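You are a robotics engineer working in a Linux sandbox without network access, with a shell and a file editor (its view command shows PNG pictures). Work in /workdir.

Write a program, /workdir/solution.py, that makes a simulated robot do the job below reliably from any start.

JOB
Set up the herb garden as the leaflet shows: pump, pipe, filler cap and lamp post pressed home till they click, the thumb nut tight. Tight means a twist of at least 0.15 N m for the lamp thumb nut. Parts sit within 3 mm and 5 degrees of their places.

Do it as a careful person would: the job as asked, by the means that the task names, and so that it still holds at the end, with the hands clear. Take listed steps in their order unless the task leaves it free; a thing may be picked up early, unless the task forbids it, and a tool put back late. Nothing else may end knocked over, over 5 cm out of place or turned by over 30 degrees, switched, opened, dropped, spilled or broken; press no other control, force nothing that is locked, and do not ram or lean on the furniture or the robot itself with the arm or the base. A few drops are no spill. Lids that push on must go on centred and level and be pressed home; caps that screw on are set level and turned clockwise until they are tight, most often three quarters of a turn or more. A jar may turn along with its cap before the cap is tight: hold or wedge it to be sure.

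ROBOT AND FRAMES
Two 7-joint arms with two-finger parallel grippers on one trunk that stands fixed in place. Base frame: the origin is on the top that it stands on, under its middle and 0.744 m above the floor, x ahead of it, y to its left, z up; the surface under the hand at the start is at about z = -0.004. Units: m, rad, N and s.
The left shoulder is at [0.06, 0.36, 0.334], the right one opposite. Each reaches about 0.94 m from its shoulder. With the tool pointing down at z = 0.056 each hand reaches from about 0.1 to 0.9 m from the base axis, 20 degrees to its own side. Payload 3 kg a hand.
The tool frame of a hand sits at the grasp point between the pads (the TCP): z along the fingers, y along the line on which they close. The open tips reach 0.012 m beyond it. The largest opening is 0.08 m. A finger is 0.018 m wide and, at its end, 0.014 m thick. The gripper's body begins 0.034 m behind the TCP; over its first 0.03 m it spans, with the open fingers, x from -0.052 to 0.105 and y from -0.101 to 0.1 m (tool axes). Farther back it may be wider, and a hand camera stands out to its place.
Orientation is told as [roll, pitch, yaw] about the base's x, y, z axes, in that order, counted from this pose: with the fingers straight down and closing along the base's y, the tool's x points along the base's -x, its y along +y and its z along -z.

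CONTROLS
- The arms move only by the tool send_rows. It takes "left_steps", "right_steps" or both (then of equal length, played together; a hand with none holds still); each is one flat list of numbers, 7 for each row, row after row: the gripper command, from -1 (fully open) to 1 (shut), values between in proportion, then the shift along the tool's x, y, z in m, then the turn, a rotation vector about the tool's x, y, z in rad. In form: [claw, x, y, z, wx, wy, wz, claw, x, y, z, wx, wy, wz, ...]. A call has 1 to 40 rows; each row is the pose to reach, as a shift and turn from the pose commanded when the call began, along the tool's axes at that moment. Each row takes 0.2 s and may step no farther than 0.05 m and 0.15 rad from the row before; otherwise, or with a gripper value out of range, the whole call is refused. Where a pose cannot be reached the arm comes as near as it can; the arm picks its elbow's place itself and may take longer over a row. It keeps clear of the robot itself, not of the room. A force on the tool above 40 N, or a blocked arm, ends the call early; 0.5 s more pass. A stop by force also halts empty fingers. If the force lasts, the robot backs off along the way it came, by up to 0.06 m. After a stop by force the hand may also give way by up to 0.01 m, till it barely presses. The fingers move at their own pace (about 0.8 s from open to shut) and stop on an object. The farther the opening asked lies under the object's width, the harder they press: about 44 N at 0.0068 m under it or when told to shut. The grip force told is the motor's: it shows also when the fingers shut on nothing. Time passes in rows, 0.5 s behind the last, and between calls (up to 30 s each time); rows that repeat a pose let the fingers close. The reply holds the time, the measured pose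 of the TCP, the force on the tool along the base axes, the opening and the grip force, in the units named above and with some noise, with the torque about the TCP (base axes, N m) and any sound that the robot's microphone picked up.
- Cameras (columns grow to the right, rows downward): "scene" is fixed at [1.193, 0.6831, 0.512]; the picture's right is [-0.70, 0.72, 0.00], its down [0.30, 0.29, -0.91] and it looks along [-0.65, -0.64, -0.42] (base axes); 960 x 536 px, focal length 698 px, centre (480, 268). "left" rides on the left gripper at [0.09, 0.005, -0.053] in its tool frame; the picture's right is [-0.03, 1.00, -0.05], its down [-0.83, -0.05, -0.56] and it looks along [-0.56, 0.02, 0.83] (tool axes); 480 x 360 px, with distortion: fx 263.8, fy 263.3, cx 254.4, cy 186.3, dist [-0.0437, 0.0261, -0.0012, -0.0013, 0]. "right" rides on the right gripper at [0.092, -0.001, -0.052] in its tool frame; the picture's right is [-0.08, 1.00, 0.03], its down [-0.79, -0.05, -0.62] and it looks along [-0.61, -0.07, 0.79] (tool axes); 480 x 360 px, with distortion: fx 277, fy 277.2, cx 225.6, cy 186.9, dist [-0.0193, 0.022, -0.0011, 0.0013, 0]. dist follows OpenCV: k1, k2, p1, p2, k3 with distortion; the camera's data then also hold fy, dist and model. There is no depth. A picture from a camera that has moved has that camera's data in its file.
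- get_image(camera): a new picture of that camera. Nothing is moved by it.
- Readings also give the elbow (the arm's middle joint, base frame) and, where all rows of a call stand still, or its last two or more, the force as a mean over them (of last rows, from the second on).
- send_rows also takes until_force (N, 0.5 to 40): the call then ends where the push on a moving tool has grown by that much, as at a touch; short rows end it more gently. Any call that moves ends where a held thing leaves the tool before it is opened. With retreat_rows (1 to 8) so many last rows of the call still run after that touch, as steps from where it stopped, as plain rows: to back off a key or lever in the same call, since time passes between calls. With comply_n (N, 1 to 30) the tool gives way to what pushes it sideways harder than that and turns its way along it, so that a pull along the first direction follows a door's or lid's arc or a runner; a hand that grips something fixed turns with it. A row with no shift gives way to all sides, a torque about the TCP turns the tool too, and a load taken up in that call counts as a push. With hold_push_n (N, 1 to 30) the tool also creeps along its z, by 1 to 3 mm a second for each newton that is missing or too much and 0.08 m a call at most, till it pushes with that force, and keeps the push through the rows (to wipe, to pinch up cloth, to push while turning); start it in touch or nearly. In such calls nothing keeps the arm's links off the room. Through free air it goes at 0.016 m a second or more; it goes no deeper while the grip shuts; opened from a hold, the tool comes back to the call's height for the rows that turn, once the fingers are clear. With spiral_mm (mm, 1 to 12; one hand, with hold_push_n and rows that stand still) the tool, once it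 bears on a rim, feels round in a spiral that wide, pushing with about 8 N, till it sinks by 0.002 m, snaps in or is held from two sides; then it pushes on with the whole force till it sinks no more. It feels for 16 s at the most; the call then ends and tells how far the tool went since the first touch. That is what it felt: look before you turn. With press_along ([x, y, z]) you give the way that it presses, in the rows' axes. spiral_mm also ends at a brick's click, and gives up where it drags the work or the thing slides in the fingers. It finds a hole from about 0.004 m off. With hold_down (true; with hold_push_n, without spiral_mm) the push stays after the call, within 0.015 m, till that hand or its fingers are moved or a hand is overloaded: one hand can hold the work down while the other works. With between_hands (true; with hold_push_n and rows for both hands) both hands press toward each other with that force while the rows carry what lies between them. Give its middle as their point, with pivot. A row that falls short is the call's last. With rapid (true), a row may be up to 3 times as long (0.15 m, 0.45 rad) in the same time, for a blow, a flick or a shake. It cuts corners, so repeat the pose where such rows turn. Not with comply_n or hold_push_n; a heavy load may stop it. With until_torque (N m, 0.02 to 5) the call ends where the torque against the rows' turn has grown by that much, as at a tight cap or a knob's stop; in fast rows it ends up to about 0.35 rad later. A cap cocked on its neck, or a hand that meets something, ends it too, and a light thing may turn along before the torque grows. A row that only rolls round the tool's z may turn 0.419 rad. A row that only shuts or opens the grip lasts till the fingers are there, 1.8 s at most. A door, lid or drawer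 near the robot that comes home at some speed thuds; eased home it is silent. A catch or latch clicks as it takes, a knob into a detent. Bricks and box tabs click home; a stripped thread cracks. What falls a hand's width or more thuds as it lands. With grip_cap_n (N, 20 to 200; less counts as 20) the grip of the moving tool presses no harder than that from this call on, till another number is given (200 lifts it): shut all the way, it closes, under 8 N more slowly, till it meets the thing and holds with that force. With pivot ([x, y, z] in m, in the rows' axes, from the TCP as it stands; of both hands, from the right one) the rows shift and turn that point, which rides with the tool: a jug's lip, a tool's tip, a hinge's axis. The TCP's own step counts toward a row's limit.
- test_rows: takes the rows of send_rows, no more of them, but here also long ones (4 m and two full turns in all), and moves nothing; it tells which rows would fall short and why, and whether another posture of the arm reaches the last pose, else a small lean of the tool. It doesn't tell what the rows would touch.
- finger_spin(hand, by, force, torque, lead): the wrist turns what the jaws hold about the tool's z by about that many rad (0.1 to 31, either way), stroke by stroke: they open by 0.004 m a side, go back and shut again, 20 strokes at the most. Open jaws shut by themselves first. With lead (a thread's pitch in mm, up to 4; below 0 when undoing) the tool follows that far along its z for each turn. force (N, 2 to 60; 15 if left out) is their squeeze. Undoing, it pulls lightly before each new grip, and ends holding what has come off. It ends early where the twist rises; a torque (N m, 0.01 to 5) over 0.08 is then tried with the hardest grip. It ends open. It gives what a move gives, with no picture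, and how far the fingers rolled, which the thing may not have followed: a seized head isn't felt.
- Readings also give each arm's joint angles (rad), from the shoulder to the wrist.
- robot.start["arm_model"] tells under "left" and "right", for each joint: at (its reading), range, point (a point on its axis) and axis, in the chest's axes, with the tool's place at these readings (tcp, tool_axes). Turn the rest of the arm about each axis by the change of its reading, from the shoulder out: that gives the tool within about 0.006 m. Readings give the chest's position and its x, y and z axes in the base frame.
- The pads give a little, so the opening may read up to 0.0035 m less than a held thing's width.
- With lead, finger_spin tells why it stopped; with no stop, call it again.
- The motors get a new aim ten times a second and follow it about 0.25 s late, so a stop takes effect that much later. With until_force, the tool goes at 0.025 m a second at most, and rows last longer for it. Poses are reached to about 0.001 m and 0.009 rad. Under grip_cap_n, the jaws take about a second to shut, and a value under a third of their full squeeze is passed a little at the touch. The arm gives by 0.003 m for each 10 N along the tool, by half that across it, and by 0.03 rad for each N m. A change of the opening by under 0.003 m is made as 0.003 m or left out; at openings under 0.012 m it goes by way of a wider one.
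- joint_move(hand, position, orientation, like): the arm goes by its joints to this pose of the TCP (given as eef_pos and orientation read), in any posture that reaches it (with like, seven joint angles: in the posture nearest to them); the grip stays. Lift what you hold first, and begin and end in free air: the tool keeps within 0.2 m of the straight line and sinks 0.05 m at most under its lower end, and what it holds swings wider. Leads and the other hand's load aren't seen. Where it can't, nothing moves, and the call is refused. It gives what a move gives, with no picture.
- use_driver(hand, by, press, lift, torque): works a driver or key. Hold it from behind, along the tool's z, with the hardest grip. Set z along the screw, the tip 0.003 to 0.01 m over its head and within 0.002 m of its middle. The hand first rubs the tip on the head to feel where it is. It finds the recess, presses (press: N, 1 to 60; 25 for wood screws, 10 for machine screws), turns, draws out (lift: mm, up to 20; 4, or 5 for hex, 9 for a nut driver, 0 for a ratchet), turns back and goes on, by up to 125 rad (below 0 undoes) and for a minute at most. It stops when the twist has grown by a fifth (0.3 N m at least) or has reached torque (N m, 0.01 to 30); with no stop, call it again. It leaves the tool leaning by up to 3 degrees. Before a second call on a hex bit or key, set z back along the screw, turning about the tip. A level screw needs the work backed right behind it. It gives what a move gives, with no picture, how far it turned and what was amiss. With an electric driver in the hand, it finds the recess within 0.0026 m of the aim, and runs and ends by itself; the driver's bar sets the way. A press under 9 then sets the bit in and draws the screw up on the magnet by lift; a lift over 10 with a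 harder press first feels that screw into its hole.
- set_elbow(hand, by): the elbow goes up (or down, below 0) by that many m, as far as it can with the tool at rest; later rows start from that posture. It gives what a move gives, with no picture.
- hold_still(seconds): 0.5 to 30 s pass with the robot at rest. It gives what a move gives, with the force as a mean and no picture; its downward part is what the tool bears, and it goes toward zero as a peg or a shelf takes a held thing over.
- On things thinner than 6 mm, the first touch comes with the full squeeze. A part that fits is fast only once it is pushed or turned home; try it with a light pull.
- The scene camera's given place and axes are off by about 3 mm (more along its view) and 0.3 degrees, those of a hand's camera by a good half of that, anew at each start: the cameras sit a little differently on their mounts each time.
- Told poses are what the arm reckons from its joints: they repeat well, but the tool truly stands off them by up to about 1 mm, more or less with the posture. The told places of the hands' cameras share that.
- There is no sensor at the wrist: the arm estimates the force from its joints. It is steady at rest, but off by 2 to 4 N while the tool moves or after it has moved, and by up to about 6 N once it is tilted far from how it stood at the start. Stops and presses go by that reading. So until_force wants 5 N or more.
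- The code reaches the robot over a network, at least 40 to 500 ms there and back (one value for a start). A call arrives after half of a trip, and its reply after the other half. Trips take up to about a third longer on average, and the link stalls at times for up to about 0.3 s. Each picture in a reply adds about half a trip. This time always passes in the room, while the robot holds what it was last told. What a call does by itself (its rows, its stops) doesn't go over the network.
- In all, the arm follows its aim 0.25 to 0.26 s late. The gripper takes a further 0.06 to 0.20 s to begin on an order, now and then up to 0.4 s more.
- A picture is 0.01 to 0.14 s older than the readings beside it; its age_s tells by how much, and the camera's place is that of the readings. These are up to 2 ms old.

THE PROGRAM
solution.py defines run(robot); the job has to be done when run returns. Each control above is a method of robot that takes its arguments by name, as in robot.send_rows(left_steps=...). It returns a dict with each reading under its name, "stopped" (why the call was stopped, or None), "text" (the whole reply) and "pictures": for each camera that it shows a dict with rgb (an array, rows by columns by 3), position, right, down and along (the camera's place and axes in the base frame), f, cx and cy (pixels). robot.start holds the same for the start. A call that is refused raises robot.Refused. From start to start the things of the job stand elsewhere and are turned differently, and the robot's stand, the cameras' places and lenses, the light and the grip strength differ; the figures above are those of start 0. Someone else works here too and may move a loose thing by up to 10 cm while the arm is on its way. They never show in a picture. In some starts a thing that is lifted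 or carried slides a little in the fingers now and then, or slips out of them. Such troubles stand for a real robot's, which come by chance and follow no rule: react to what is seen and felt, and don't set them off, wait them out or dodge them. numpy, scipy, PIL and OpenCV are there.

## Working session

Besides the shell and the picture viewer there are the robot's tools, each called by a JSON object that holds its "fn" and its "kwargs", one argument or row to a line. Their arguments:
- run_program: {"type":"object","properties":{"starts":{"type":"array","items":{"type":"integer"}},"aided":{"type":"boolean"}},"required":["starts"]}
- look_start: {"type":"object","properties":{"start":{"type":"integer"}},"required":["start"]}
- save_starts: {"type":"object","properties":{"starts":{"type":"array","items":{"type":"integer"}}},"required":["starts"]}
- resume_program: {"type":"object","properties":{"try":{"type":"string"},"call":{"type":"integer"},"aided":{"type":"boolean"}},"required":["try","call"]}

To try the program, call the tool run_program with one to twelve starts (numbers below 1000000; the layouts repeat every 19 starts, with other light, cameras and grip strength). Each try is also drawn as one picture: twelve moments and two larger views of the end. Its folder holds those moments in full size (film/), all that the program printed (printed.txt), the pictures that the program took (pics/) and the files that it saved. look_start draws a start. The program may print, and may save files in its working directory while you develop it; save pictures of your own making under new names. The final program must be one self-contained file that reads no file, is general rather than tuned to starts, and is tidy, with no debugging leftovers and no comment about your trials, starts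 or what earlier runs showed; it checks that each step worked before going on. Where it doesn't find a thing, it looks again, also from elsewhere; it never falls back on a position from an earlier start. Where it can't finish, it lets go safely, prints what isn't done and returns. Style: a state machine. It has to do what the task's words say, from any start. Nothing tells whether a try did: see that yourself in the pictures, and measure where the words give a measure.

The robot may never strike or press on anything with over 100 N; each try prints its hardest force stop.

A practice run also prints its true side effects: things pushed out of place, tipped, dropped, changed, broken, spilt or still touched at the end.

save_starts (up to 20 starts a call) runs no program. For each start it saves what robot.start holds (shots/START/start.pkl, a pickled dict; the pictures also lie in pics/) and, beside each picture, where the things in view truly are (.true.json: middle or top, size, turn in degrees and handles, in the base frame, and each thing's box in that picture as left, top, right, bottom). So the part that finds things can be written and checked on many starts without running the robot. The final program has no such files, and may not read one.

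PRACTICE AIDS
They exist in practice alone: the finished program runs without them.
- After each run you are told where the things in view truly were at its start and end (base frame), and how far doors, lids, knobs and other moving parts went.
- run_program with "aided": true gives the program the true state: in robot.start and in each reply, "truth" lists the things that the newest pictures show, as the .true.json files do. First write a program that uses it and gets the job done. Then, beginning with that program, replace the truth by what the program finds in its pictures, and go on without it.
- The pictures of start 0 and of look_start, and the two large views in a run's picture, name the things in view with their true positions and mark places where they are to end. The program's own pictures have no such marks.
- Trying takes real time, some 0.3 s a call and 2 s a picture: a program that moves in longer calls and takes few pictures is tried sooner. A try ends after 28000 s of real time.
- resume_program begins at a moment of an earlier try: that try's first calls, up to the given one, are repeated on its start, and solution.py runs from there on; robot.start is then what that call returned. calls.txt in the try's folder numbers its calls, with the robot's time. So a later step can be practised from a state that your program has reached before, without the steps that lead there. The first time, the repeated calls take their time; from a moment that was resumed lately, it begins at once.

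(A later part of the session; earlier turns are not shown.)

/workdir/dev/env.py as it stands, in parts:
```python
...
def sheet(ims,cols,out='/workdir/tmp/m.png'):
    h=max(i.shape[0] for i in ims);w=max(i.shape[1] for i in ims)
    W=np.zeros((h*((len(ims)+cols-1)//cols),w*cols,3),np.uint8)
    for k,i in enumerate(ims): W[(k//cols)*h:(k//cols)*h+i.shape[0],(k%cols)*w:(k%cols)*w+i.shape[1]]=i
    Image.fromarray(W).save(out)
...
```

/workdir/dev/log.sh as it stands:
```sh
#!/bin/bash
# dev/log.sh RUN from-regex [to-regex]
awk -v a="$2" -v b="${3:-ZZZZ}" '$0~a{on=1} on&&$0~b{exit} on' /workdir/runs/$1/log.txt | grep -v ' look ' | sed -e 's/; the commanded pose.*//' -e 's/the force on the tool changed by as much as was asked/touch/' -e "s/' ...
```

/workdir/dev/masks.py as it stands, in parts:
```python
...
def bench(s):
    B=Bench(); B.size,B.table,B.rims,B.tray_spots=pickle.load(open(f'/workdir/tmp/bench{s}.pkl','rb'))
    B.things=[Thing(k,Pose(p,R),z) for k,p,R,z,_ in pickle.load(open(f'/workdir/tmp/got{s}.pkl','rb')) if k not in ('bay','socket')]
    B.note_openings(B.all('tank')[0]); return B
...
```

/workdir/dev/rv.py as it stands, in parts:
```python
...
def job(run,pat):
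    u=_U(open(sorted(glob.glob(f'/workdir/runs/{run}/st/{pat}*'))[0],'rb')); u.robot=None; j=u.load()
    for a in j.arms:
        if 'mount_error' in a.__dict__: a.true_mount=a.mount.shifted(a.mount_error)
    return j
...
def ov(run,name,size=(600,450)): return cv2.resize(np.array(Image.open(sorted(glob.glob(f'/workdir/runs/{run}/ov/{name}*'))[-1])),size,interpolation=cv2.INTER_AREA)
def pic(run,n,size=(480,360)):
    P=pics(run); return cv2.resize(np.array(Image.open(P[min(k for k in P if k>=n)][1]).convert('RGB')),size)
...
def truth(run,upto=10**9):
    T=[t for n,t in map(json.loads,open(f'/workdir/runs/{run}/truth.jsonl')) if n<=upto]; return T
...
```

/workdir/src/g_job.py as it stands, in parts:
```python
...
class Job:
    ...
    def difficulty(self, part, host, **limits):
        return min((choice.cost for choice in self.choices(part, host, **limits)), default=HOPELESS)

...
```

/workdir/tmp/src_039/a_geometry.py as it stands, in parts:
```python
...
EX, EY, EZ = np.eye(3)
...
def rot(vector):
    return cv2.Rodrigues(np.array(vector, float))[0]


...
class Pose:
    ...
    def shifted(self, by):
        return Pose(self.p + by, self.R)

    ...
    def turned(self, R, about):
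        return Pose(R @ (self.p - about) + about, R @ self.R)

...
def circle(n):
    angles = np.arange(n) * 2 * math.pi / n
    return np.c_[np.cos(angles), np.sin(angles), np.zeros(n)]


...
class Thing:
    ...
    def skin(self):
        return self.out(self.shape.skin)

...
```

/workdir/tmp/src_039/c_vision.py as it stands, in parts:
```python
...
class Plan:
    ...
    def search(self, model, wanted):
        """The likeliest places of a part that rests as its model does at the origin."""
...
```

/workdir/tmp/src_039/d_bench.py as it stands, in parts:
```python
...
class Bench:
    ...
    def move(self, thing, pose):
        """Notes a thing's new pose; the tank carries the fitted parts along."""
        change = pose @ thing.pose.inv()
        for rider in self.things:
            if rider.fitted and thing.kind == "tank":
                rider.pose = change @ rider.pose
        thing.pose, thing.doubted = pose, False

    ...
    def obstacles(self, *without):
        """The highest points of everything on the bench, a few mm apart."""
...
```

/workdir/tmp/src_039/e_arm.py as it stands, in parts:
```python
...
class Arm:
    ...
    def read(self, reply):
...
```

View /workdir/tmp/m.png

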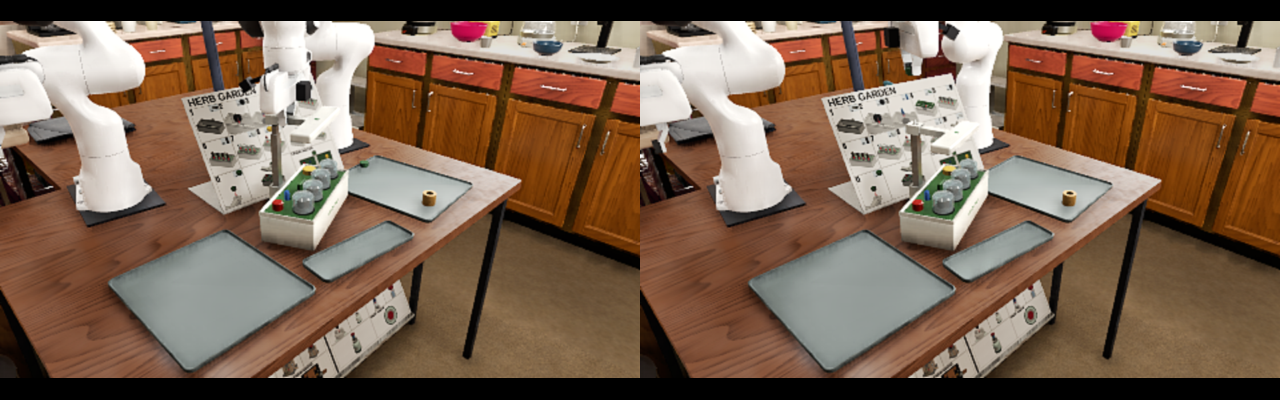

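```bash
cd /workdir && dev/log.sh 039_start92 'CHOOSE pump' 'RECOVER' | cut -c1-200; dev/log.sh 039_start89 'CHOOSE gauge' 'RECOVER' | cut -c1-220; dev/log.sh 039_start89 'CHOOSE gauge call [56][09]' 'CARRY' | cut -c1-220; for s in 77 78; do grep -m4 'fit host tank' runs/039_start$s/log.txt; done; cat > tmp/t.py <<'E'
exec(open('/workdir/dev/rv.py').read())
r='039_start92'
L=[f for f in sorted(os.listdir(f'/workdir/runs/{r}/ov')) if 32<int(f[:4])<90]
r2='039_start89'
L2=[f for f in sorted(os.listdir(f'/workdir/runs/{r2}/ov')) if 568<int(f[:4])<620]
print(L,L2)
sheet([ov(r,n) for n in L[:3]]+[pic(r2,n,(600,450)) for n in (569,573)]+[ov(r2,L2[1])],3)
E
dev/py tmp/t.py
```

```text
CHOOSE pump call 31 t57 wall229
APPROACH pump call 31 t57 wall233
  32 t90 L n13  p(438.7,579.9,310.0) F(-0,0,0) w80.0 g0
  35 t95 R n15  p(477.7,-265.2,141.1) F(0,-0,-0) w61.9 g0
    fit settle pump s0.71 d(-0.9,-0.5,0) a(0.2,-0.3,-0.6) -> p(529.4,-310.7,12.6) tilt91.4
  38 t100 R n7  p(508.9,-325.8,70.6) F(-0,-1,0) w61.9 g0
    fit settle pump s0.80 d(1.1,0.8,0.3) a(-0.3,0.4,-0.2) -> p(530.5,-309.9,12.7) tilt90.9
GRASP pump call 39 t100 wall742
    choice right cost21.8 set_aside w47.9 open62 gc4.8 tool(511.1,-323.9,20.8) polar(0.08,0.45,0.02,0.01,-0.01,1.33)
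  40 t102 R n3  p(511.2,-324.4,55.2) F(0,-0,0) w61.9 g0
  41 t105 R n9 {uf: 6} p(511.5,-323.7,20.8) F(0,-1,1) w61.9 g0
  42 t108 R n2 {grip_cap_n: 200} p(511.4,-323.7,20.9) F(0,-1,0) w48.8 g26
  43 t109 R n2 {grip_cap_n: 200} p(511.4,-323.7,20.9) F(0,-1,0) w48.8 g27
!! TROUBLE the fingers did not close on the pump
CHOOSE gauge call 568 t1142 wall2800
APPROACH gauge call 568 t1142 wall2800
  569 t1147 L n17  p(439.0,580.0,309.3) F(-0,-0,-1) w39.4 g0
  571 t1152 R n15  p(776.8,-132.2,229.0) F(0,1,1) w60.5 g0
    fit settle gauge s0.64 d(-0.2,1.8,0) a(0,0,0) -> p(776.1,-130.8,5.8)
  574 t1156 R n7  p(776.6,-130.5,129.0) F(-0,2,0) w39.4 g0.1
!! TROUBLE the gauge is gone
CHOOSE gauge call 602 t1198 wall2864
APPROACH gauge call 602 t1198 wall2865
  604 t1204 R n14  p(776.2,-131.0,227.7) F(-2,1,-1) w60.2 g0
    fit settle gauge s0.74 d(-0.2,0.1,0) a(0,0,0) -> p(775.8,-130.6,5.7)
  607 t1207 R n4  p(775.8,-130.4,128.0) F(-1,2,-0) w39.0 g0.1
    fit settle gauge s0.73 d(-0.3,0,-1.6) a(0,0,0) -> p(775.5,-130.6,4.2)
GRASP gauge call 608 t1207 wall2875
    choice right cost2.3 carry w23.7 open38 gc0.0 tool(775.5,-130.6,77.0) polar(0.31,0.75,0.08,0.00,-0.00,1.00)
  609 t1209 R n3  p(775.6,-130.9,112.6) F(-1,3,1) w39.0 g0.1
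  610 t1212 R n9 {uf: 6} p(775.2,-130.7,76.8) F(-0,1,0) w39.0 g0
  611 t1214 R n2 {grip_cap_n: 20} p(775.2,-130.6,77.2) F(-0,1,1) w23.0 g17
  612 t1216 R n4  p(775.2,-130.3,127.3) F(-1,1,-2) w23.0 g17
    fit host tank s0.56 d(0.8,-0.2,0.0) a(-0.0,-0.0,-0.4) -> p(458.9,-25.5,-3.7) tilt0.0
    fit host tank s0.66 d(-0.4,2.5,0.0) a(-0.0,0.0,-0.2) -> p(457.7,-22.8,-3.7) tilt0.0
    fit host tank s0.67 d(0.8,1.4,0.0) a(-0.0,0.0,-0.3) -> p(458.9,-23.8,-3.7) tilt0.0
    fit host tank s0.59 d(-0.9,1.7,0.0) a(-0.0,0.0,-0.1) -> p(457.2,-23.5,-3.7) tilt0.0
    fit host tank s0.90 d(0.4,1.0,-0.0) a(-0.0,0.0,-0.3) -> p(504.9,-119.3,-3.6) tilt0.0
    fit host tank s0.49 d(2.3,-1.2,-0.0) a(0.0,-0.0,-0.1) -> p(506.9,-121.5,-3.6) tilt0.0
    fit host tank s0.89 d(-0.3,3.1,0.0) a(0.0,-0.0,0.0) -> p(504.2,-117.1,-3.6) tilt0.0
    fit host tank s0.84 d(2.5,1.5,0.0) a(-0.0,-0.0,-0.1) -> p(507.0,-118.7,-3.6) tilt0.0
['0036_pump.jpg', '0039_pump.jpg', '0074_pump.jpg', '0077_pump.jpg', '0089_pump.jpg'] ['0572_gauge.jpg', '0605_gauge.jpg', '0608_gauge.jpg', '0614_deck.jpg', '0614_gauge hole.jpg', '0614_gauge.jpg', '0616_deck.jpg', '0616_gauge hole.jpg', '0616_gauge.jpg']
```

View /workdir/tmp/m.png

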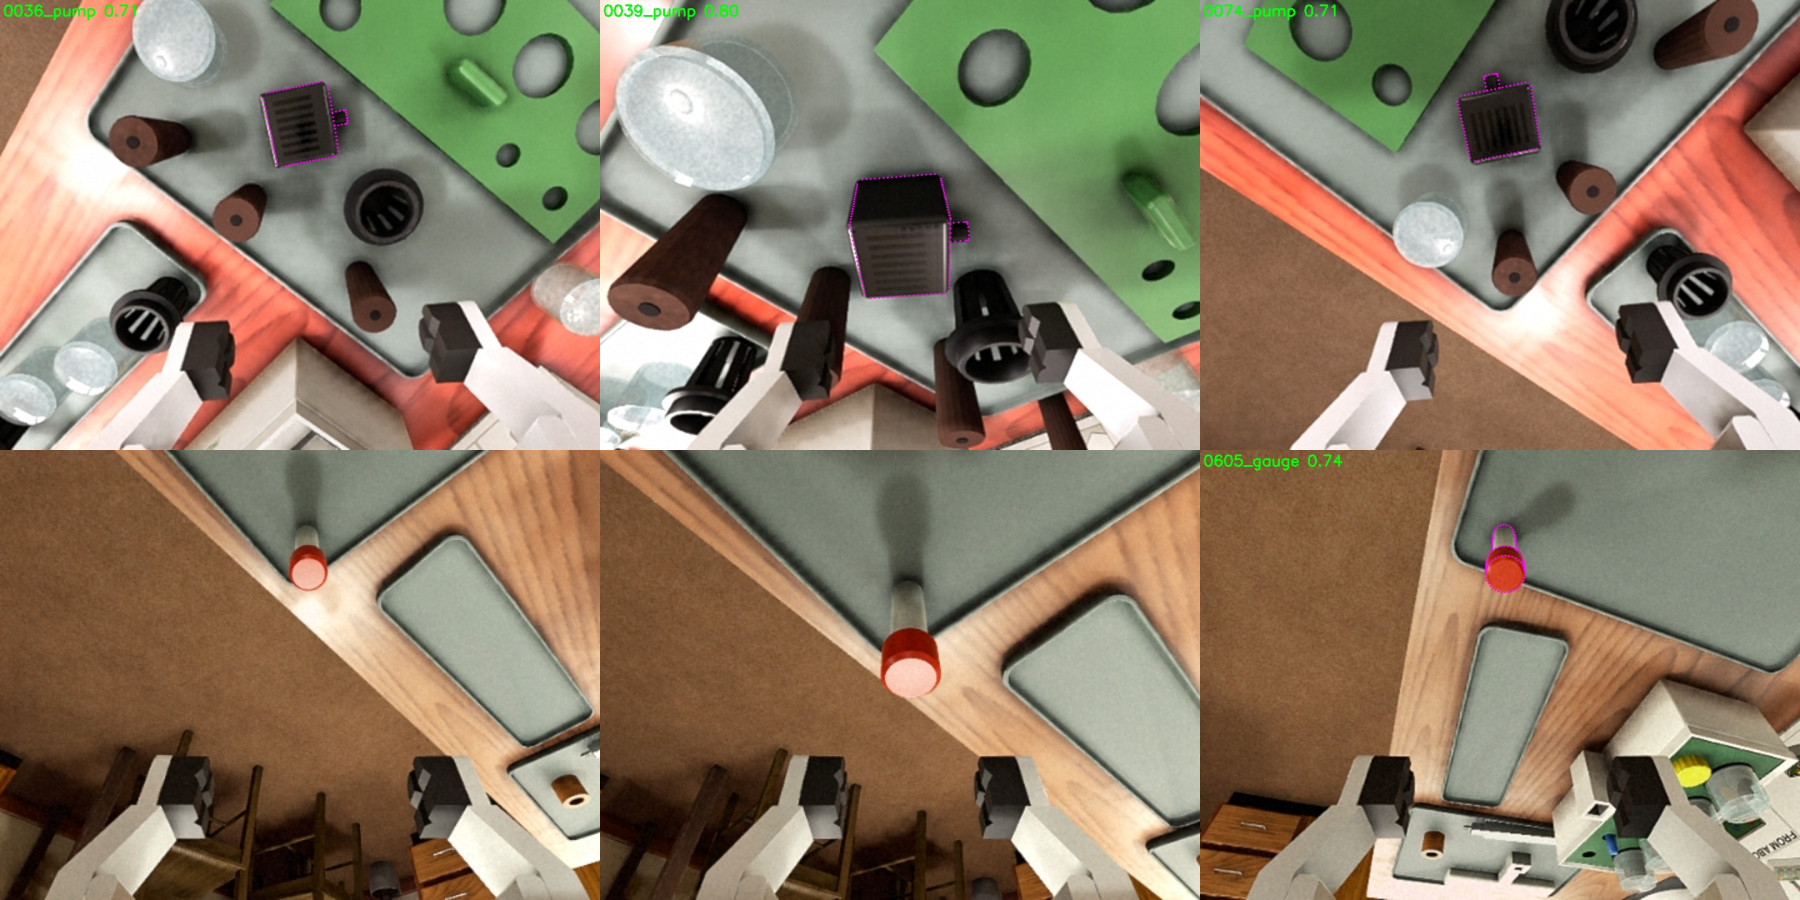

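```bash
cd /workdir && cat > tmp/t.py <<'E'
import glob,re,collections
D=collections.defaultdict(lambda:collections.defaultdict(list))
for f in sorted(glob.glob('/workdir/runs/0[23][1279]_start*/log.txt')):
    s=int(f.split('start')[1].split('/')[0]); kind=None; seen=set()
    if int(f.split('/')[3][:3])<27: continue
    for l in open(f):
        if l.startswith('GRASP'): kind=l.split()[1]
        m=re.search(r'choice (\w+) cost([\d.]+) (\w+)',l)
        if m and float(m[2])>8 and kind not in seen: D[s%19][kind].append(f'{float(m[2]):.0f}{m[3][0]}'); seen.add(kind)
for k in range(19): print(k,dict(D[k]))
E
python3 tmp/t.py; cat > tmp/t.py <<'E'
exec(open('/workdir/dev/rv.py').read())
ims={}
for f in sorted(glob.glob('/workdir/runs/03[129]_start*/st/*choose_pump*')+glob.glob('/workdir/runs/029_start*/st/*choose_pump*')+glob.glob('/workdir/runs/027_start*/st/*choose_pump*'),key=lambda f:(-int(f.split('/')[3][:3]),f)):
    r=f.split('/')[3]; s=int(r.split('start')[1])%19
    if s in ims: continue
    try: j=job(r,os.path.basename(f)); ob=j.bench.obstacles()
    except Exception as e: print(r,e); continue
    im=np.zeros((260,420,3),np.uint8)
    for p in ob[::-1]:
        h=p[2]-j.bench.table; cv2.circle(im,(int(200-p[1]*330),int(290-p[0]*330)),0,tuple(map(int,cv2.applyColorMap(np.uint8([[min(255,30+h*2000)]]),cv2.COLORMAP_TURBO)[0,0,::-1])),-1)
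    cv2.putText(im,str(s),(5,20),0,.6,(255,255,255),1); ims[s]=im
sheet([ims[k] for k in sorted(ims)],4)
E
dev/py tmp/t.py
```

```text
0 {}
1 {'pipe': ['16s', '16s'], 'post': ['13h']}
2 {'nut': ['8c', '17c'], 'post': ['11h']}
3 {'post': ['9h']}
4 {'pipe': ['22s', '20s', '19s'], 'post': ['13h']}
5 {'pipe': ['12h', '23s', '27s'], 'nut': ['20s', '19s']}
6 {'pipe': ['20s'], 'post': ['10h']}
7 {'pipe': ['11h', '18s'], 'cap': ['9c', '9c'], 'post': ['11h', '15h']}
8 {'pipe': ['16s']}
9 {'pipe': ['10h'], 'post': ['8h']}
10 {'pump': ['33s', '43s'], 'pipe': ['15s'], 'lamp': ['10c']}
11 {'post': ['9h'], 'nut': ['20s']}
12 {'pipe': ['24s', '24s'], 'post': ['21h', '15h'], 'nut': ['9c', '17s']}
13 {'pipe': ['18s', '20s'], 'pot': ['32s']}
14 {'pump': ['11h', '14h'], 'pipe': ['22s', '21s'], 'post': ['8h', '24s']}
15 {'post': ['23s'], 'nut': ['17s']}
16 {'pump': ['30s', '29s', '22s', '22s'], 'pipe': ['10h', '9h', '10h'], 'nut': ['20s', '20s']}
17 {'pipe': ['18h'], 'dome': ['17c'], 'post': ['8h']}
18 {'pump': ['10h', '15h'], 'post': ['10h']}
```

View /workdir/tmp/m.png

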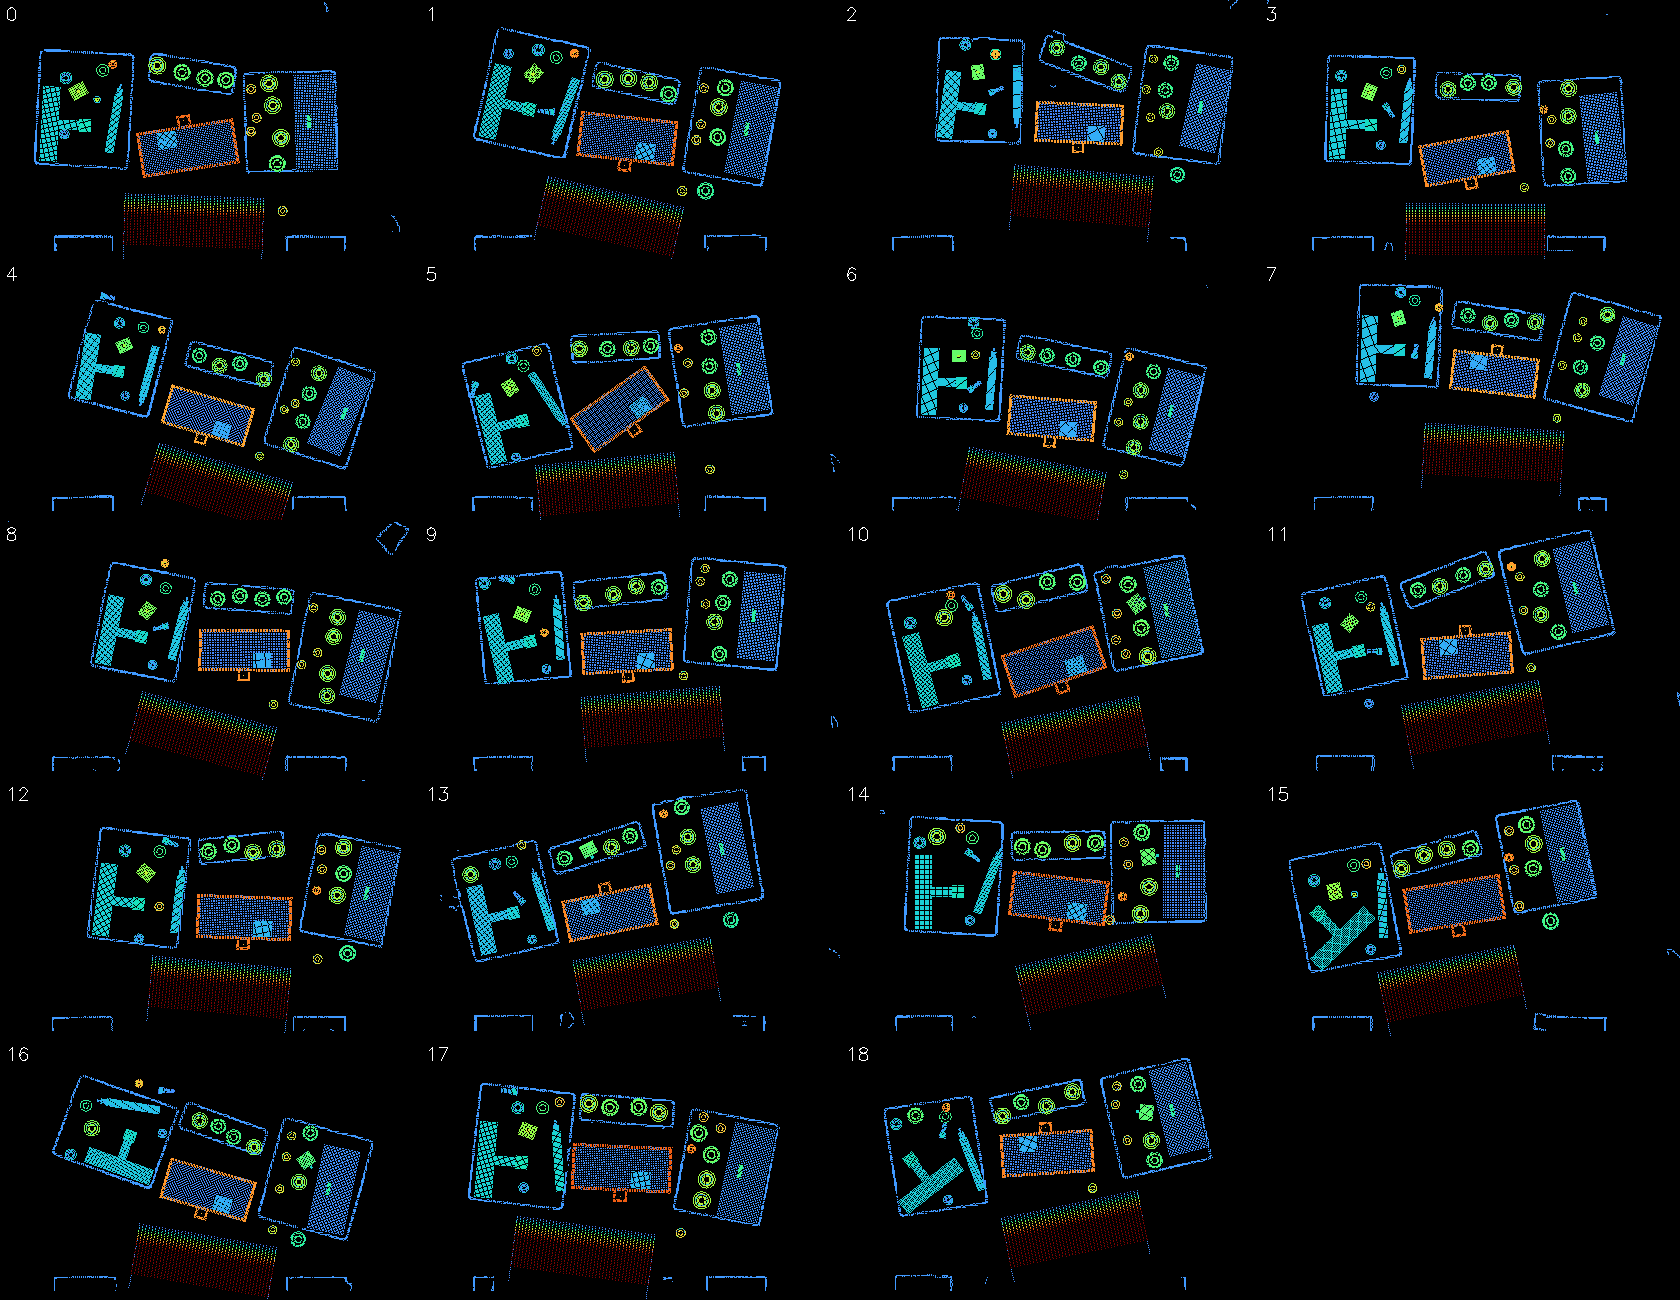

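```bash
cd /workdir; cat > dev/mc.py <<'E'
# Monte Carlo: how often a part has no grip when it is shifted a little. usage: mc.py kind n
exec(open('/workdir/dev/rv.py').read())
kind,n=sys.argv[1],int(sys.argv[2]); rng=np.random.default_rng(1)
def cases(kind,n,shift=.04,turn=.2):
  for f in sorted(glob.glob('/workdir/runs/039_start*')):
    r=f.split('/')[3]
    try: j=job(r,f'*approach_{kind}')
    except IndexError: continue
    p=j.part; p0=p.pose; tree=cKDTree(j.bench.obstacles(p)[:,:2]); k=0
    for _ in range(3000):
        p.pose=p0; p.pose=p0.turned(rot(EZ*rng.uniform(-turn,turn)),p.middle).shifted((*rng.uniform(-shift,shift,2),0))
        if tree.query(p.skin()[:,:2])[0].min()<.002: continue
        yield r,j,p
        k+=1
        if k==n: break
if __name__=='__main__' and len(sys.argv)==3:
  out=collections.defaultdict(list)
  for r,j,p in cases(kind,n,*((.04,.2) if kind in('post','lamp','deck') else (.07,3))): out[r].append(round(j.difficulty(p,j.host)))
  for r in out: print(r,int(r[9:])%19,sorted(out[r]))
  print(kind,np.mean([c>=200 for v in out.values() for c in v]))
E
timeout 560 dev/py dev/mc.py post 12
```

```text
039_start76 0 [0, 1, 1, 1, 2, 2, 2, 4, 4, 5, 6, 13]
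039_start77 1 [1, 4, 4, 4, 5, 5, 6, 7, 7, 8, 10, 13]
039_start78 2 [1, 1, 1, 1, 2, 2, 3, 4, 4, 4, 13, 16]
039_start79 3 [0, 0, 0, 2, 3, 5, 6, 9, 9, 9, 9, 9]
039_start80 4 [0, 1, 1, 2, 4, 6, 7, 8, 9, 10, 12, 12]
039_start81 5 [0, 0, 0, 0, 0, 0, 0, 1, 2, 2, 3, 4]
039_start83 7 [0, 1, 1, 2, 3, 3, 5, 7, 9, 15, 15, 32]
039_start88 12 [2, 2, 3, 7, 7, 9, 9, 20, 23, 24, 33, 200]
039_start89 13 [0, 1, 1, 1, 2, 2, 3, 3, 4, 5, 8, 8]
039_start90 14 [1, 2, 5, 5, 6, 7, 8, 9, 12, 29, 29, 35]
039_start92 16 [1, 1, 1, 1, 1, 2, 2, 2, 2, 3, 5, 6]
post 0.007575757575757576
```

```bash
cd /workdir && cat > tmp/t.py <<'E'
exec(open('/workdir/dev/rv.py').read())
rng=np.random.default_rng(2); allc=[]
for f in sorted(glob.glob('/workdir/runs/039_start*')):
    r=f.split('/')[3]
    try: j=job(r,'*approach_post')
    except IndexError: continue
    b=j.bench; t=b.tank; p0=t.pose; tree=cKDTree(b.rims[:,:2]); out=[]
    for _ in range(3000):
        b.move(t,p0.turned(rot(EZ*rng.uniform(-.25,.25)),p0.p).shifted((rng.uniform(-.03,.07),rng.uniform(-.02,.04),0)))
        if cKDTree(b.rims[b.rims[:,1]>t.pose.p[1]+.16][:,:2]).query(t.skin()[:,:2])[0].min()<.004: continue
        out.append(round(j.difficulty(j.part,j.host)))
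        if len(out)==12: break
    print(r,sorted(out)); allc+=out
print(np.mean(np.array(allc)>=200))
E
(timeout 560 dev/py tmp/t.py > tmp/o1.txt &) ; for k in pump pipe nut cap lamp gauge deck; do timeout 200 dev/py dev/mc.py $k 8 | tail -1; done; cat tmp/o1.txt
```

```text
pump 0.10227272727272728
pipe 0.022727272727272728
nut 0.025
cap 0.0
lamp 0.0
gauge 0.0
deck 0.011363636363636364
039_start76 [0, 1, 2, 3, 3, 4, 6, 8, 21, 22, 23, 23]
039_start77 [12, 12, 12, 12, 12, 18, 18, 18, 22, 23, 36, 200]
039_start78 [11, 11, 11, 12, 12, 12, 13, 13, 13, 13, 14, 46]
039_start79 [9, 9, 9, 9, 9, 9, 11, 18, 19, 26, 28, 28]
039_start80 [10, 10, 10, 11, 12, 13, 13, 13, 13, 13, 13, 14]
039_start81 [1, 1, 1, 1, 1, 1, 1, 1, 1, 1, 1, 2]
039_start83 [14, 15, 15, 15, 15, 24, 31, 41, 41, 51, 51, 53]
039_start88 [7, 11, 18, 22, 23, 23, 23, 26, 27, 27, 35, 35]
039_start89 [8, 10, 11, 19, 19, 25, 25, 27, 27, 38, 200, 200]
039_start90 [2, 2, 3, 4, 6, 6, 6, 7, 23, 28, 29, 31]
039_start92 [2, 2, 2, 2, 2, 2, 2, 2, 2, 2, 2, 2]
0.022727272727272728
```

```bash
cd /workdir && cat > tmp/t.py <<'E'
exec(open('/workdir/dev/rv.py').read())
T=truth('039_start78')
for t in T[-1]: print(t)
print({x['name'] for t in T for x in t})
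E
dev/py tmp/t.py | cut -c1-260; ls runs/039_start78
```

```text
{'name': 'herb garden tank', 'centre': [0.49, -0.118, 0.032], 'size': [0.266, 0.15, 0.076], 'yaw': 87.0, 'tilt': 0, 'foot_top_z': [-0.006, 0.07]}
{'name': 'planting deck', 'centre': [0.505, -0.119, 0.074], 'size': [0.252, 0.108, 0.027], 'yaw': 87.0, 'tilt': 0, 'foot_top_z': [0.061, 0.087]}
{'name': 'net pot', 'centre': [0.529, -0.091, 0.053], 'size': [0.047, 0.045, 0.047], 'yaw': -53.0, 'tilt': 0, 'foot_top_z': [0.03, 0.077]}
{'name': 'seed plug', 'centre': [0.526, -0.151, 0.062], 'corners': [[0.529, -0.165, 0.09], [0.537, -0.141, 0.09], [0.523, -0.136, 0.09], [0.515, -0.161, 0.09]], 'top_z': 0.09}
{'name': 'sprouting dome', 'centre': [0.527, -0.151, 0.087], 'size': [0.045, 0.045, 0.036], 'yaw': -86.0, 'tilt': 0, 'foot_top_z': [0.069, 0.105]}
{'name': 'net pot', 'centre': [0.522, -0.21, 0.053], 'size': [0.047, 0.045, 0.047], 'yaw': 6.0, 'tilt': 0, 'foot_top_z': [0.03, 0.077]}
{'name': 'seed plug', 'centre': [0.532, -0.03, 0.062], 'corners': [[0.519, -0.037, 0.09], [0.545, -0.038, 0.09], [0.545, -0.023, 0.09], [0.52, -0.022, 0.09]], 'top_z': 0.09}
{'name': 'sprouting dome', 'centre': [0.533, -0.031, 0.087], 'size': [0.045, 0.045, 0.036], 'yaw': -151.0, 'tilt': 0, 'foot_top_z': [0.069, 0.105]}
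{'name': 'net pot', 'centre': [0.526, -0.151, 0.053], 'size': [0.047, 0.045, 0.047], 'yaw': -99.0, 'tilt': 0, 'foot_top_z': [0.03, 0.077]}
{'name': 'seed plug', 'centre': [0.529, -0.091, 0.062], 'corners': [[0.531, -0.105, 0.09], [0.541, -0.082, 0.09], [0.528, -0.076, 0.09], [0.517, -0.1, 0.09]], 'top_z': 0.09}
{'name': 'sprouting dome', 'centre': [0.53, -0.091, 0.087], 'size': [0.045, 0.045, 0.036], 'yaw': -68.0, 'tilt': 0, 'foot_top_z': [0.069, 0.105]}
{'name': 'net pot', 'centre': [0.532, -0.03, 0.053], 'size': [0.047, 0.045, 0.047], 'yaw': 147.0, 'tilt': 0, 'foot_top_z': [0.03, 0.077]}
{'name': 'seed plug', 'centre': [0.523, -0.21, 0.062], 'corners': [[0.522, -0.225, 0.09], [0.535, -0.218, 0.09], [0.523, -0.195, 0.09], [0.51, -0.202, 0.09]], 'top_z': 0.09}
{'name': 'sprouting dome', 'centre': [0.523, -0.21, 0.087], 'size': [0.045, 0.045, 0.036], 'yaw': 40.0, 'tilt': 0, 'foot_top_z': [0.069, 0.105]}
{'name': 'water gauge', 'centre': [0.468, -0.218, 0.048], 'size': [0.023, 0.023, 0.07], 'yaw': -132.0, 'tilt': 0, 'foot_top_z': [0.013, 0.084]}
{'name': 'grow lamp', 'centre': [0.481, -0.119, 0.205], 'size': [0.202, 0.134, 0.02], 'yaw': 85.0, 'tilt': 0, 'foot_top_z': [0.195, 0.215]}
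{'planting deck', 'seed plug', 'net pot', 'sprouting dome', 'herb garden tank', 'grow lamp', 'water gauge'}
calls.txt
film
film.png
log.txt
ov
pics
printed.txt
solution.py
st
truth.jsonl
```

View /workdir/runs/039_start78/film.png

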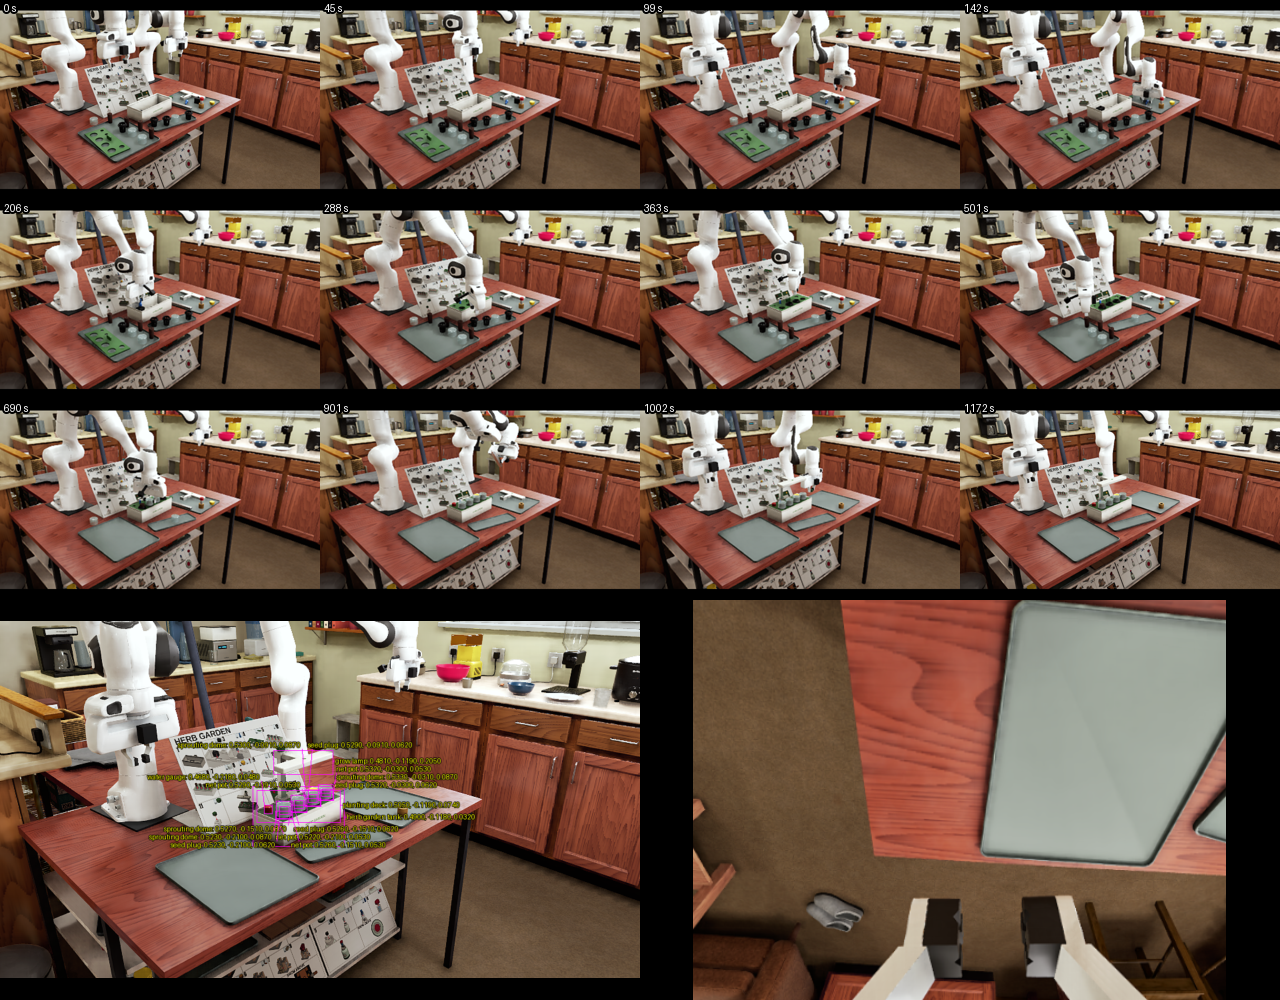

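```bash
cd /workdir && cat > dev/verdict.py <<'E'
# python3 dev/verdict.py 039 : errors of the parts against their places, from the last truth
import sys,glob,json,math,numpy as np
for f in sorted(glob.glob(f'/workdir/runs/{sys.argv[1]}_*/truth.jsonl')):
    T=json.loads(open(f).readlines()[-1])[1]; g=lambda n:[t for t in T if n in t['name']]
    tk=g('tank')[0]; s=max(tk['size'][:2])/.2815; a=math.radians(tk['yaw']); R=np.array([[math.cos(a),-math.sin(a),0],[math.sin(a),math.cos(a),0],[0,0,1]])
    o=np.array(tk['centre'])-R@(0,.0152*s,.0401*s); L=lambda t:(np.array(t['centre'])-o)@R*1e3
    H=[(k*63.1,-22.3) for k in(-1.5,-.5,.5,1.5)]
    N={'deck':[(0,0,84.8)],'pot':[(*h,62.3) for h in H],'plug':[(*h,71.3) for h in H],'dome':[(*h,98) for h in H],'gauge':[(-106.9,32.6,57.3)],'lamp':[(0,25.1,223.2)]}
    out=[]
    for k,P in N.items():
        e=[min((L(t)-np.array(p)*s for p in P),key=np.linalg.norm) for t in g(k)]
        out.append(f"{k} {max(map(np.linalg.norm,e)):.1f}/{max(t.get('tilt',0) for t in g(k)):.0f}" if e else k+' -')
    print(f.split('/')[3],'|'.join(out),'lamp',e[0].round(1) if e else '','yaw',g('lamp')[0]['yaw']-tk['yaw'] if e else '')
E
python3 dev/verdict.py 039; python3 dev/verdict.py 032
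```

```text
039_start76 deck 1.7/0|pot 2.3/0|plug 2.2/0|dome 2.9/0|gauge 1.9/0|lamp 0.9/0 lamp [-0.4 -0.1  0.8] yaw -1.0
039_start77 deck 0.5/0|pot 1.9/0|plug 2.7/0|dome 2.2/0|gauge 1.3/0|lamp 1.5/0 lamp [-1.1  0.6  0.8] yaw -1.0
039_start78 deck 0.7/0|pot 2.6/0|plug 2.6/0|dome 3.5/0|gauge 0.4/0|lamp 1.5/0 lamp [-1.5 -0.4 -0. ] yaw -2.0
039_start79 deck 0.8/0|pot 2.3/0|plug 2.6/0|dome 1.9/0|gauge 0.9/0|lamp 0.6/0 lamp [-0.2  0.5  0.1] yaw -2.0
039_start80 deck 0.7/0|pot 1.5/0|plug 1.5/0|dome 1.5/0|gauge 2.6/0|lamp 0.7/0 lamp [-0.7  0.  -0.1] yaw -1.0
039_start81 deck 0.9/0|pot 1.9/0|plug 1.9/0|dome 2.9/0|gauge 0.8/0|lamp 1.4/0 lamp [-1.1  0.8  0.2] yaw -1.0
039_start83 deck 0.6/0|pot 1.8/0|plug 1.7/0|dome 1.8/0|gauge 1.1/0|lamp 0.9/0 lamp [-0.1  0.9  0.2] yaw -1.0
039_start86 deck 399.0/0|pot 272.8/0|plug 213.3/0|dome 241.4/0|gauge 470.6/0|lamp 424.5/0 lamp [ 341.  -128.8 -217.6] yaw -273.0
039_start88 deck 0.6/0|pot 2.6/0|plug 2.6/0|dome 3.3/0|gauge 1.6/0|lamp 0.5/0 lamp [-0.5 -0.1 -0. ] yaw 0.0
039_start89 deck 1.3/0|pot 2.8/0|plug 2.8/0|dome 3.2/0|gauge 2.0/0|lamp 1.3/0 lamp [-1.1 -0.2  0.8] yaw -1.0
039_start90 deck 0.5/0|pot 2.4/0|plug 2.5/0|dome 3.3/0|gauge 1.4/0|lamp 422.5/0 lamp [ 362.6   -1.  -216.9] yaw -263.0
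039_start92 deck 0.3/0|pot 2.4/0|plug 2.5/0|dome 2.3/0|gauge 0.7/0|lamp 1.5/0 lamp [-0.8  0.7  1. ] yaw -2.0
032_start44 deck 0.8/0|pot 2.1/0|plug 2.2/0|dome 2.1/0|gauge 0.1/0|lamp 0.3/0 lamp [ 0.2 -0.2 -0.1] yaw 0.0
032_start45 deck 0.7/0|pot 1.6/0|plug 1.5/0|dome 1.7/0|gauge 0.4/0|lamp 2.0/180 lamp [-1.9 -0.3  0.2] yaw 179.0
032_start46 deck 0.6/0|pot 1.3/0|plug 1.4/0|dome 2.3/0|gauge 0.4/0|lamp 0.9/0 lamp [-0.2  0.4  0.8] yaw 0.0
032_start47 deck 1.5/0|pot 2.0/0|plug 2.0/0|dome 2.0/0|gauge 1.7/0|lamp 1.7/0 lamp [-1.5  0.5  0.8] yaw -2.0
032_start49 deck 0.7/0|pot 2.3/0|plug 3.0/0|dome 3.6/0|gauge 1.0/0|lamp 1.8/0 lamp [-1.3  0.5  1.1] yaw -1.0
032_start51 deck 1.3/0|pot 128.8/77|plug 308.1/0|dome 350.8/0|gauge 397.5/0|lamp 398.7/0 lamp [-341.3   34.3 -203.2] yaw -89.0
032_start73 deck 0.3/0|pot 2.3/0|plug 2.3/0|dome 2.2/0|gauge 1.1/0|lamp 1.5/0 lamp [-0.8  0.7  1. ] yaw -1.0
032_start75 deck 1.2/0|pot 2.1/0|plug 2.2/0|dome 2.2/0|gauge 2.2/0|lamp 4.4/0 lamp [-4.3  0.5  0.9] yaw -5.0
```

```bash
cd /workdir && cat > tmp/t.py <<'E'
import sys,glob,json,math,numpy as np,re
np.set_printoptions(precision=1,suppress=True,linewidth=200)
E={k:[] for k in('pot','plug','dome')}
for f in sorted(glob.glob(f'/workdir/runs/03[129]_*/truth.jsonl')+glob.glob(f'/workdir/runs/02[79]_*/truth.jsonl')):
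    A=[json.loads(l) for l in open(f)]; T=A[-1][1]; g=lambda n,T=T:[t for t in T if n in t['name']]
    if g('gauge')[0]['centre'][2]<g('tank')[0]['centre'][2]+.01: continue
    tk=g('tank')[0]; s=max(tk['size'][:2])/.2815; a=math.radians(tk['yaw']); R=np.array([[math.cos(a),-math.sin(a),0],[math.sin(a),math.cos(a),0],[0,0,1]])
    o=np.array(tk['centre'])-R@(0,.0152*s,.0401*s); L=lambda t:(np.array(t['centre'])-o)@R*1e3
    H=[(k*63.1,-22.3) for k in(-1.5,-.5,.5,1.5)]
    for k,z in (('pot',62.3),('plug',71.3),('dome',98)):
        E[k].append(np.array(sorted(map(L,g(k)),key=lambda p:p[0]))-s*np.array([(*h,z) for h in H]))
    log=open(f.replace('truth.jsonl','log.txt')).read()
    m=re.search(r'CHOOSE nut call (\d+)',log)
    if m:
        T0=[t for n,t in A if n<=int(m[1])][-1]; l0=g('lamp',T0)[0]; l=g('lamp')[0]
        print(f.split('/')[3],'lamp yaw before nut',l0['yaw']-g('tank',T0)[0]['yaw'],'after',l['yaw']-tk['yaw'],'x',L(l0)[0].round(1),L(l)[0].round(1),' pots',E['pot'][-1][:,:2].ravel())
for k in E: print(k,np.mean(E[k],0).ravel(),np.std(E[k],0).ravel())
d=np.array(E['dome'])-np.array(E['pot']); print(np.percentile(np.hypot(d[...,0],d[...,1]),[50,90,100]))
E
python3 tmp/t.py
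```

```text
027_start34 lamp yaw before nut 0.0 after 1.0 x -0.4 0.6  pots [-2.3 -0.3 -1.6 -0.8 -2.  -1.1 -1.2 -0.5]
027_start38 lamp yaw before nut -1.0 after -1.0 x 0.6 -0.4  pots [-0.5  0.2  1.4 -0.4  1.2 -0.7  1.1 -1. ]
027_start39 lamp yaw before nut 0.0 after 2.0 x 0.9 1.9  pots [ 0.4 -0.3 -0.1 -0.5  0.4 -0.6  0.9 -0.6]
029_start36 lamp yaw before nut 0.0 after 0.0 x 0.5 -0.6  pots [-0.3 -3.5  0.6 -0.9  0.7 -2.4 -0.3 -1. ]
029_start40 lamp yaw before nut 0.0 after -1.0 x 0.7 -2.0  pots [ 0.8 -1.   1.4 -0.7  1.   0.5 -0.4  1.6]
029_start50 lamp yaw before nut 0.0 after -1.0 x -0.3 -1.3  pots [ 0.4  1.7 -0.7  0.9  0.3  0.2 -0.8 -0.6]
031_start21 lamp yaw before nut 0.0 after -1.0 x 0.5 -0.5  pots [-0.9  0.7  0.6 -0.1  1.1 -1.   0.5  1.1]
031_start22 lamp yaw before nut 0.0 after 0.0 x 0.3 -0.6  pots [ 1.2 -2.6 -0.6 -1.9  0.6 -1.7  1.   0.6]
031_start24 lamp yaw before nut 0.0 after -1.0 x 0.5 -0.3  pots [-0.3 -1.  -0.2 -0.8 -0.9  0.  -0.6 -1.2]
031_start52 lamp yaw before nut 0.0 after 0.0 x 0.8 -0.3  pots [ 0.2 -0.3  0.4 -1.3  2.2  0.9  1.3 -0.3]
031_start61 lamp yaw before nut 0.0 after -3.0 x 0.8 -1.7  pots [ 1.4 -2.1  0.7 -2.3  1.3  0.   2.8 -0.5]
031_start67 lamp yaw before nut 0.0 after 0.0 x -1.0 -0.1  pots [-2.4 -2.8 -1.6 -2.3 -0.9 -1.8 -1.1 -1. ]
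032_start44 lamp yaw before nut 0.0 after 0.0 x -0.7 0.2  pots [ 0.1  0.2  0.5 -0.6 -0.4  0.4  1.9  0.8]
032_start45 lamp yaw before nut 179.0 after 179.0 x -0.8 -1.9  pots [-0.  -0.6 -0.1 -1.5 -0.5  0.6 -0.6 -0.3]
032_start46 lamp yaw before nut 0.0 after 0.0 x -0.2 -0.2  pots [ 0.8 -0.1  0.4 -1.  -0.1 -1.   0.5  1.1]
032_start47 lamp yaw before nut -1.0 after -2.0 x -0.5 -1.5  pots [ 1.1  0.2 -0.2  0.1 -0.5  1.9  1.1  0.6]
032_start49 lamp yaw before nut 0.0 after -1.0 x -0.4 -1.3  pots [ 1.7 -0.6 -0.1  0.3  1.2  1.9  1.4  1.7]
032_start73 lamp yaw before nut 0.0 after -1.0 x 0.4 -0.8  pots [-0.  -0.5 -0.7  2.   0.2 -1.2 -0.6 -1.9]
032_start75 lamp yaw before nut -1.0 after -5.0 x -0.3 -4.3  pots [ 1.4  0.7 -1.2  1.5  1.2  0.9  0.5  0.6]
039_start76 lamp yaw before nut 0.0 after -1.0 x 0.6 -0.4  pots [ 1.5 -0.1 -0.6 -0.1  1.6  1.3  0.9 -2. ]
039_start77 lamp yaw before nut 0.0 after -1.0 x -0.1 -1.1  pots [-0.4 -1.4  0.9 -0.4 -0.5 -1.7 -0.  -1.7]
039_start78 lamp yaw before nut 0.0 after -2.0 x -0.4 -1.5  pots [-0.8 -1.3 -1.3 -2.2 -0.8 -2.1  0.6 -1.9]
039_start79 lamp yaw before nut -1.0 after -2.0 x -0.4 -0.2  pots [ 0.7  0.   0.9 -0.7  2.2 -0.7  1.4 -1.2]
039_start80 lamp yaw before nut 0.0 after -1.0 x -0.4 -0.7  pots [ 0.2 -1.5  0.4 -1.3  0.6 -1.2  0.9 -1.1]
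039_start81 lamp yaw before nut 0.0 after -1.0 x -0.9 -1.1  pots [-0.3 -1.  -1.6 -1.1 -0.4  0.8 -0.  -0.3]
039_start83 lamp yaw before nut 0.0 after -1.0 x 1.0 -0.1  pots [ 1.  -0.5 -0.3  0.5  0.4  1.7  1.3  0.9]
039_start88 lamp yaw before nut 0.0 after 0.0 x -0.4 -0.5  pots [-0.9 -1.  -1.9 -1.7 -1.  -0.3 -0.   0.1]
039_start89 lamp yaw before nut 0.0 after -1.0 x -0.1 -1.1  pots [-0.3  0.9 -0.3  1.2 -1.3  1.6 -2.5  1.1]
039_start92 lamp yaw before nut 0.0 after -2.0 x -0.3 -0.8  pots [-0.  -0.5 -1.1 -0.2  0.5 -2.2  0.1 -0.6]
pot [ 0.1 -0.7  0.3 -0.2 -0.6  0.3  0.3 -0.3  0.3  0.4 -0.3  0.3] [1.  1.1 0.4 0.9 1.1 0.4 1.  1.3 0.4 1.1 1.  0.4]
plug [ 0.3 -0.6  0.4 -0.1 -0.6  0.3  0.4 -0.3  0.3  0.4 -0.2  0.3] [1.  1.2 0.5 0.9 1.2 0.3 1.1 1.3 0.4 1.1 1.1 0.4]
dome [-0.  -0.6  0.2 -0.4 -0.8  0.2  0.2 -0.4  0.2  0.7 -0.2  0.2] [0.9 1.3 0.4 0.8 1.5 0.4 1.  1.3 0.4 1.3 1.3 0.4]
[1.  1.4 2. ]
```

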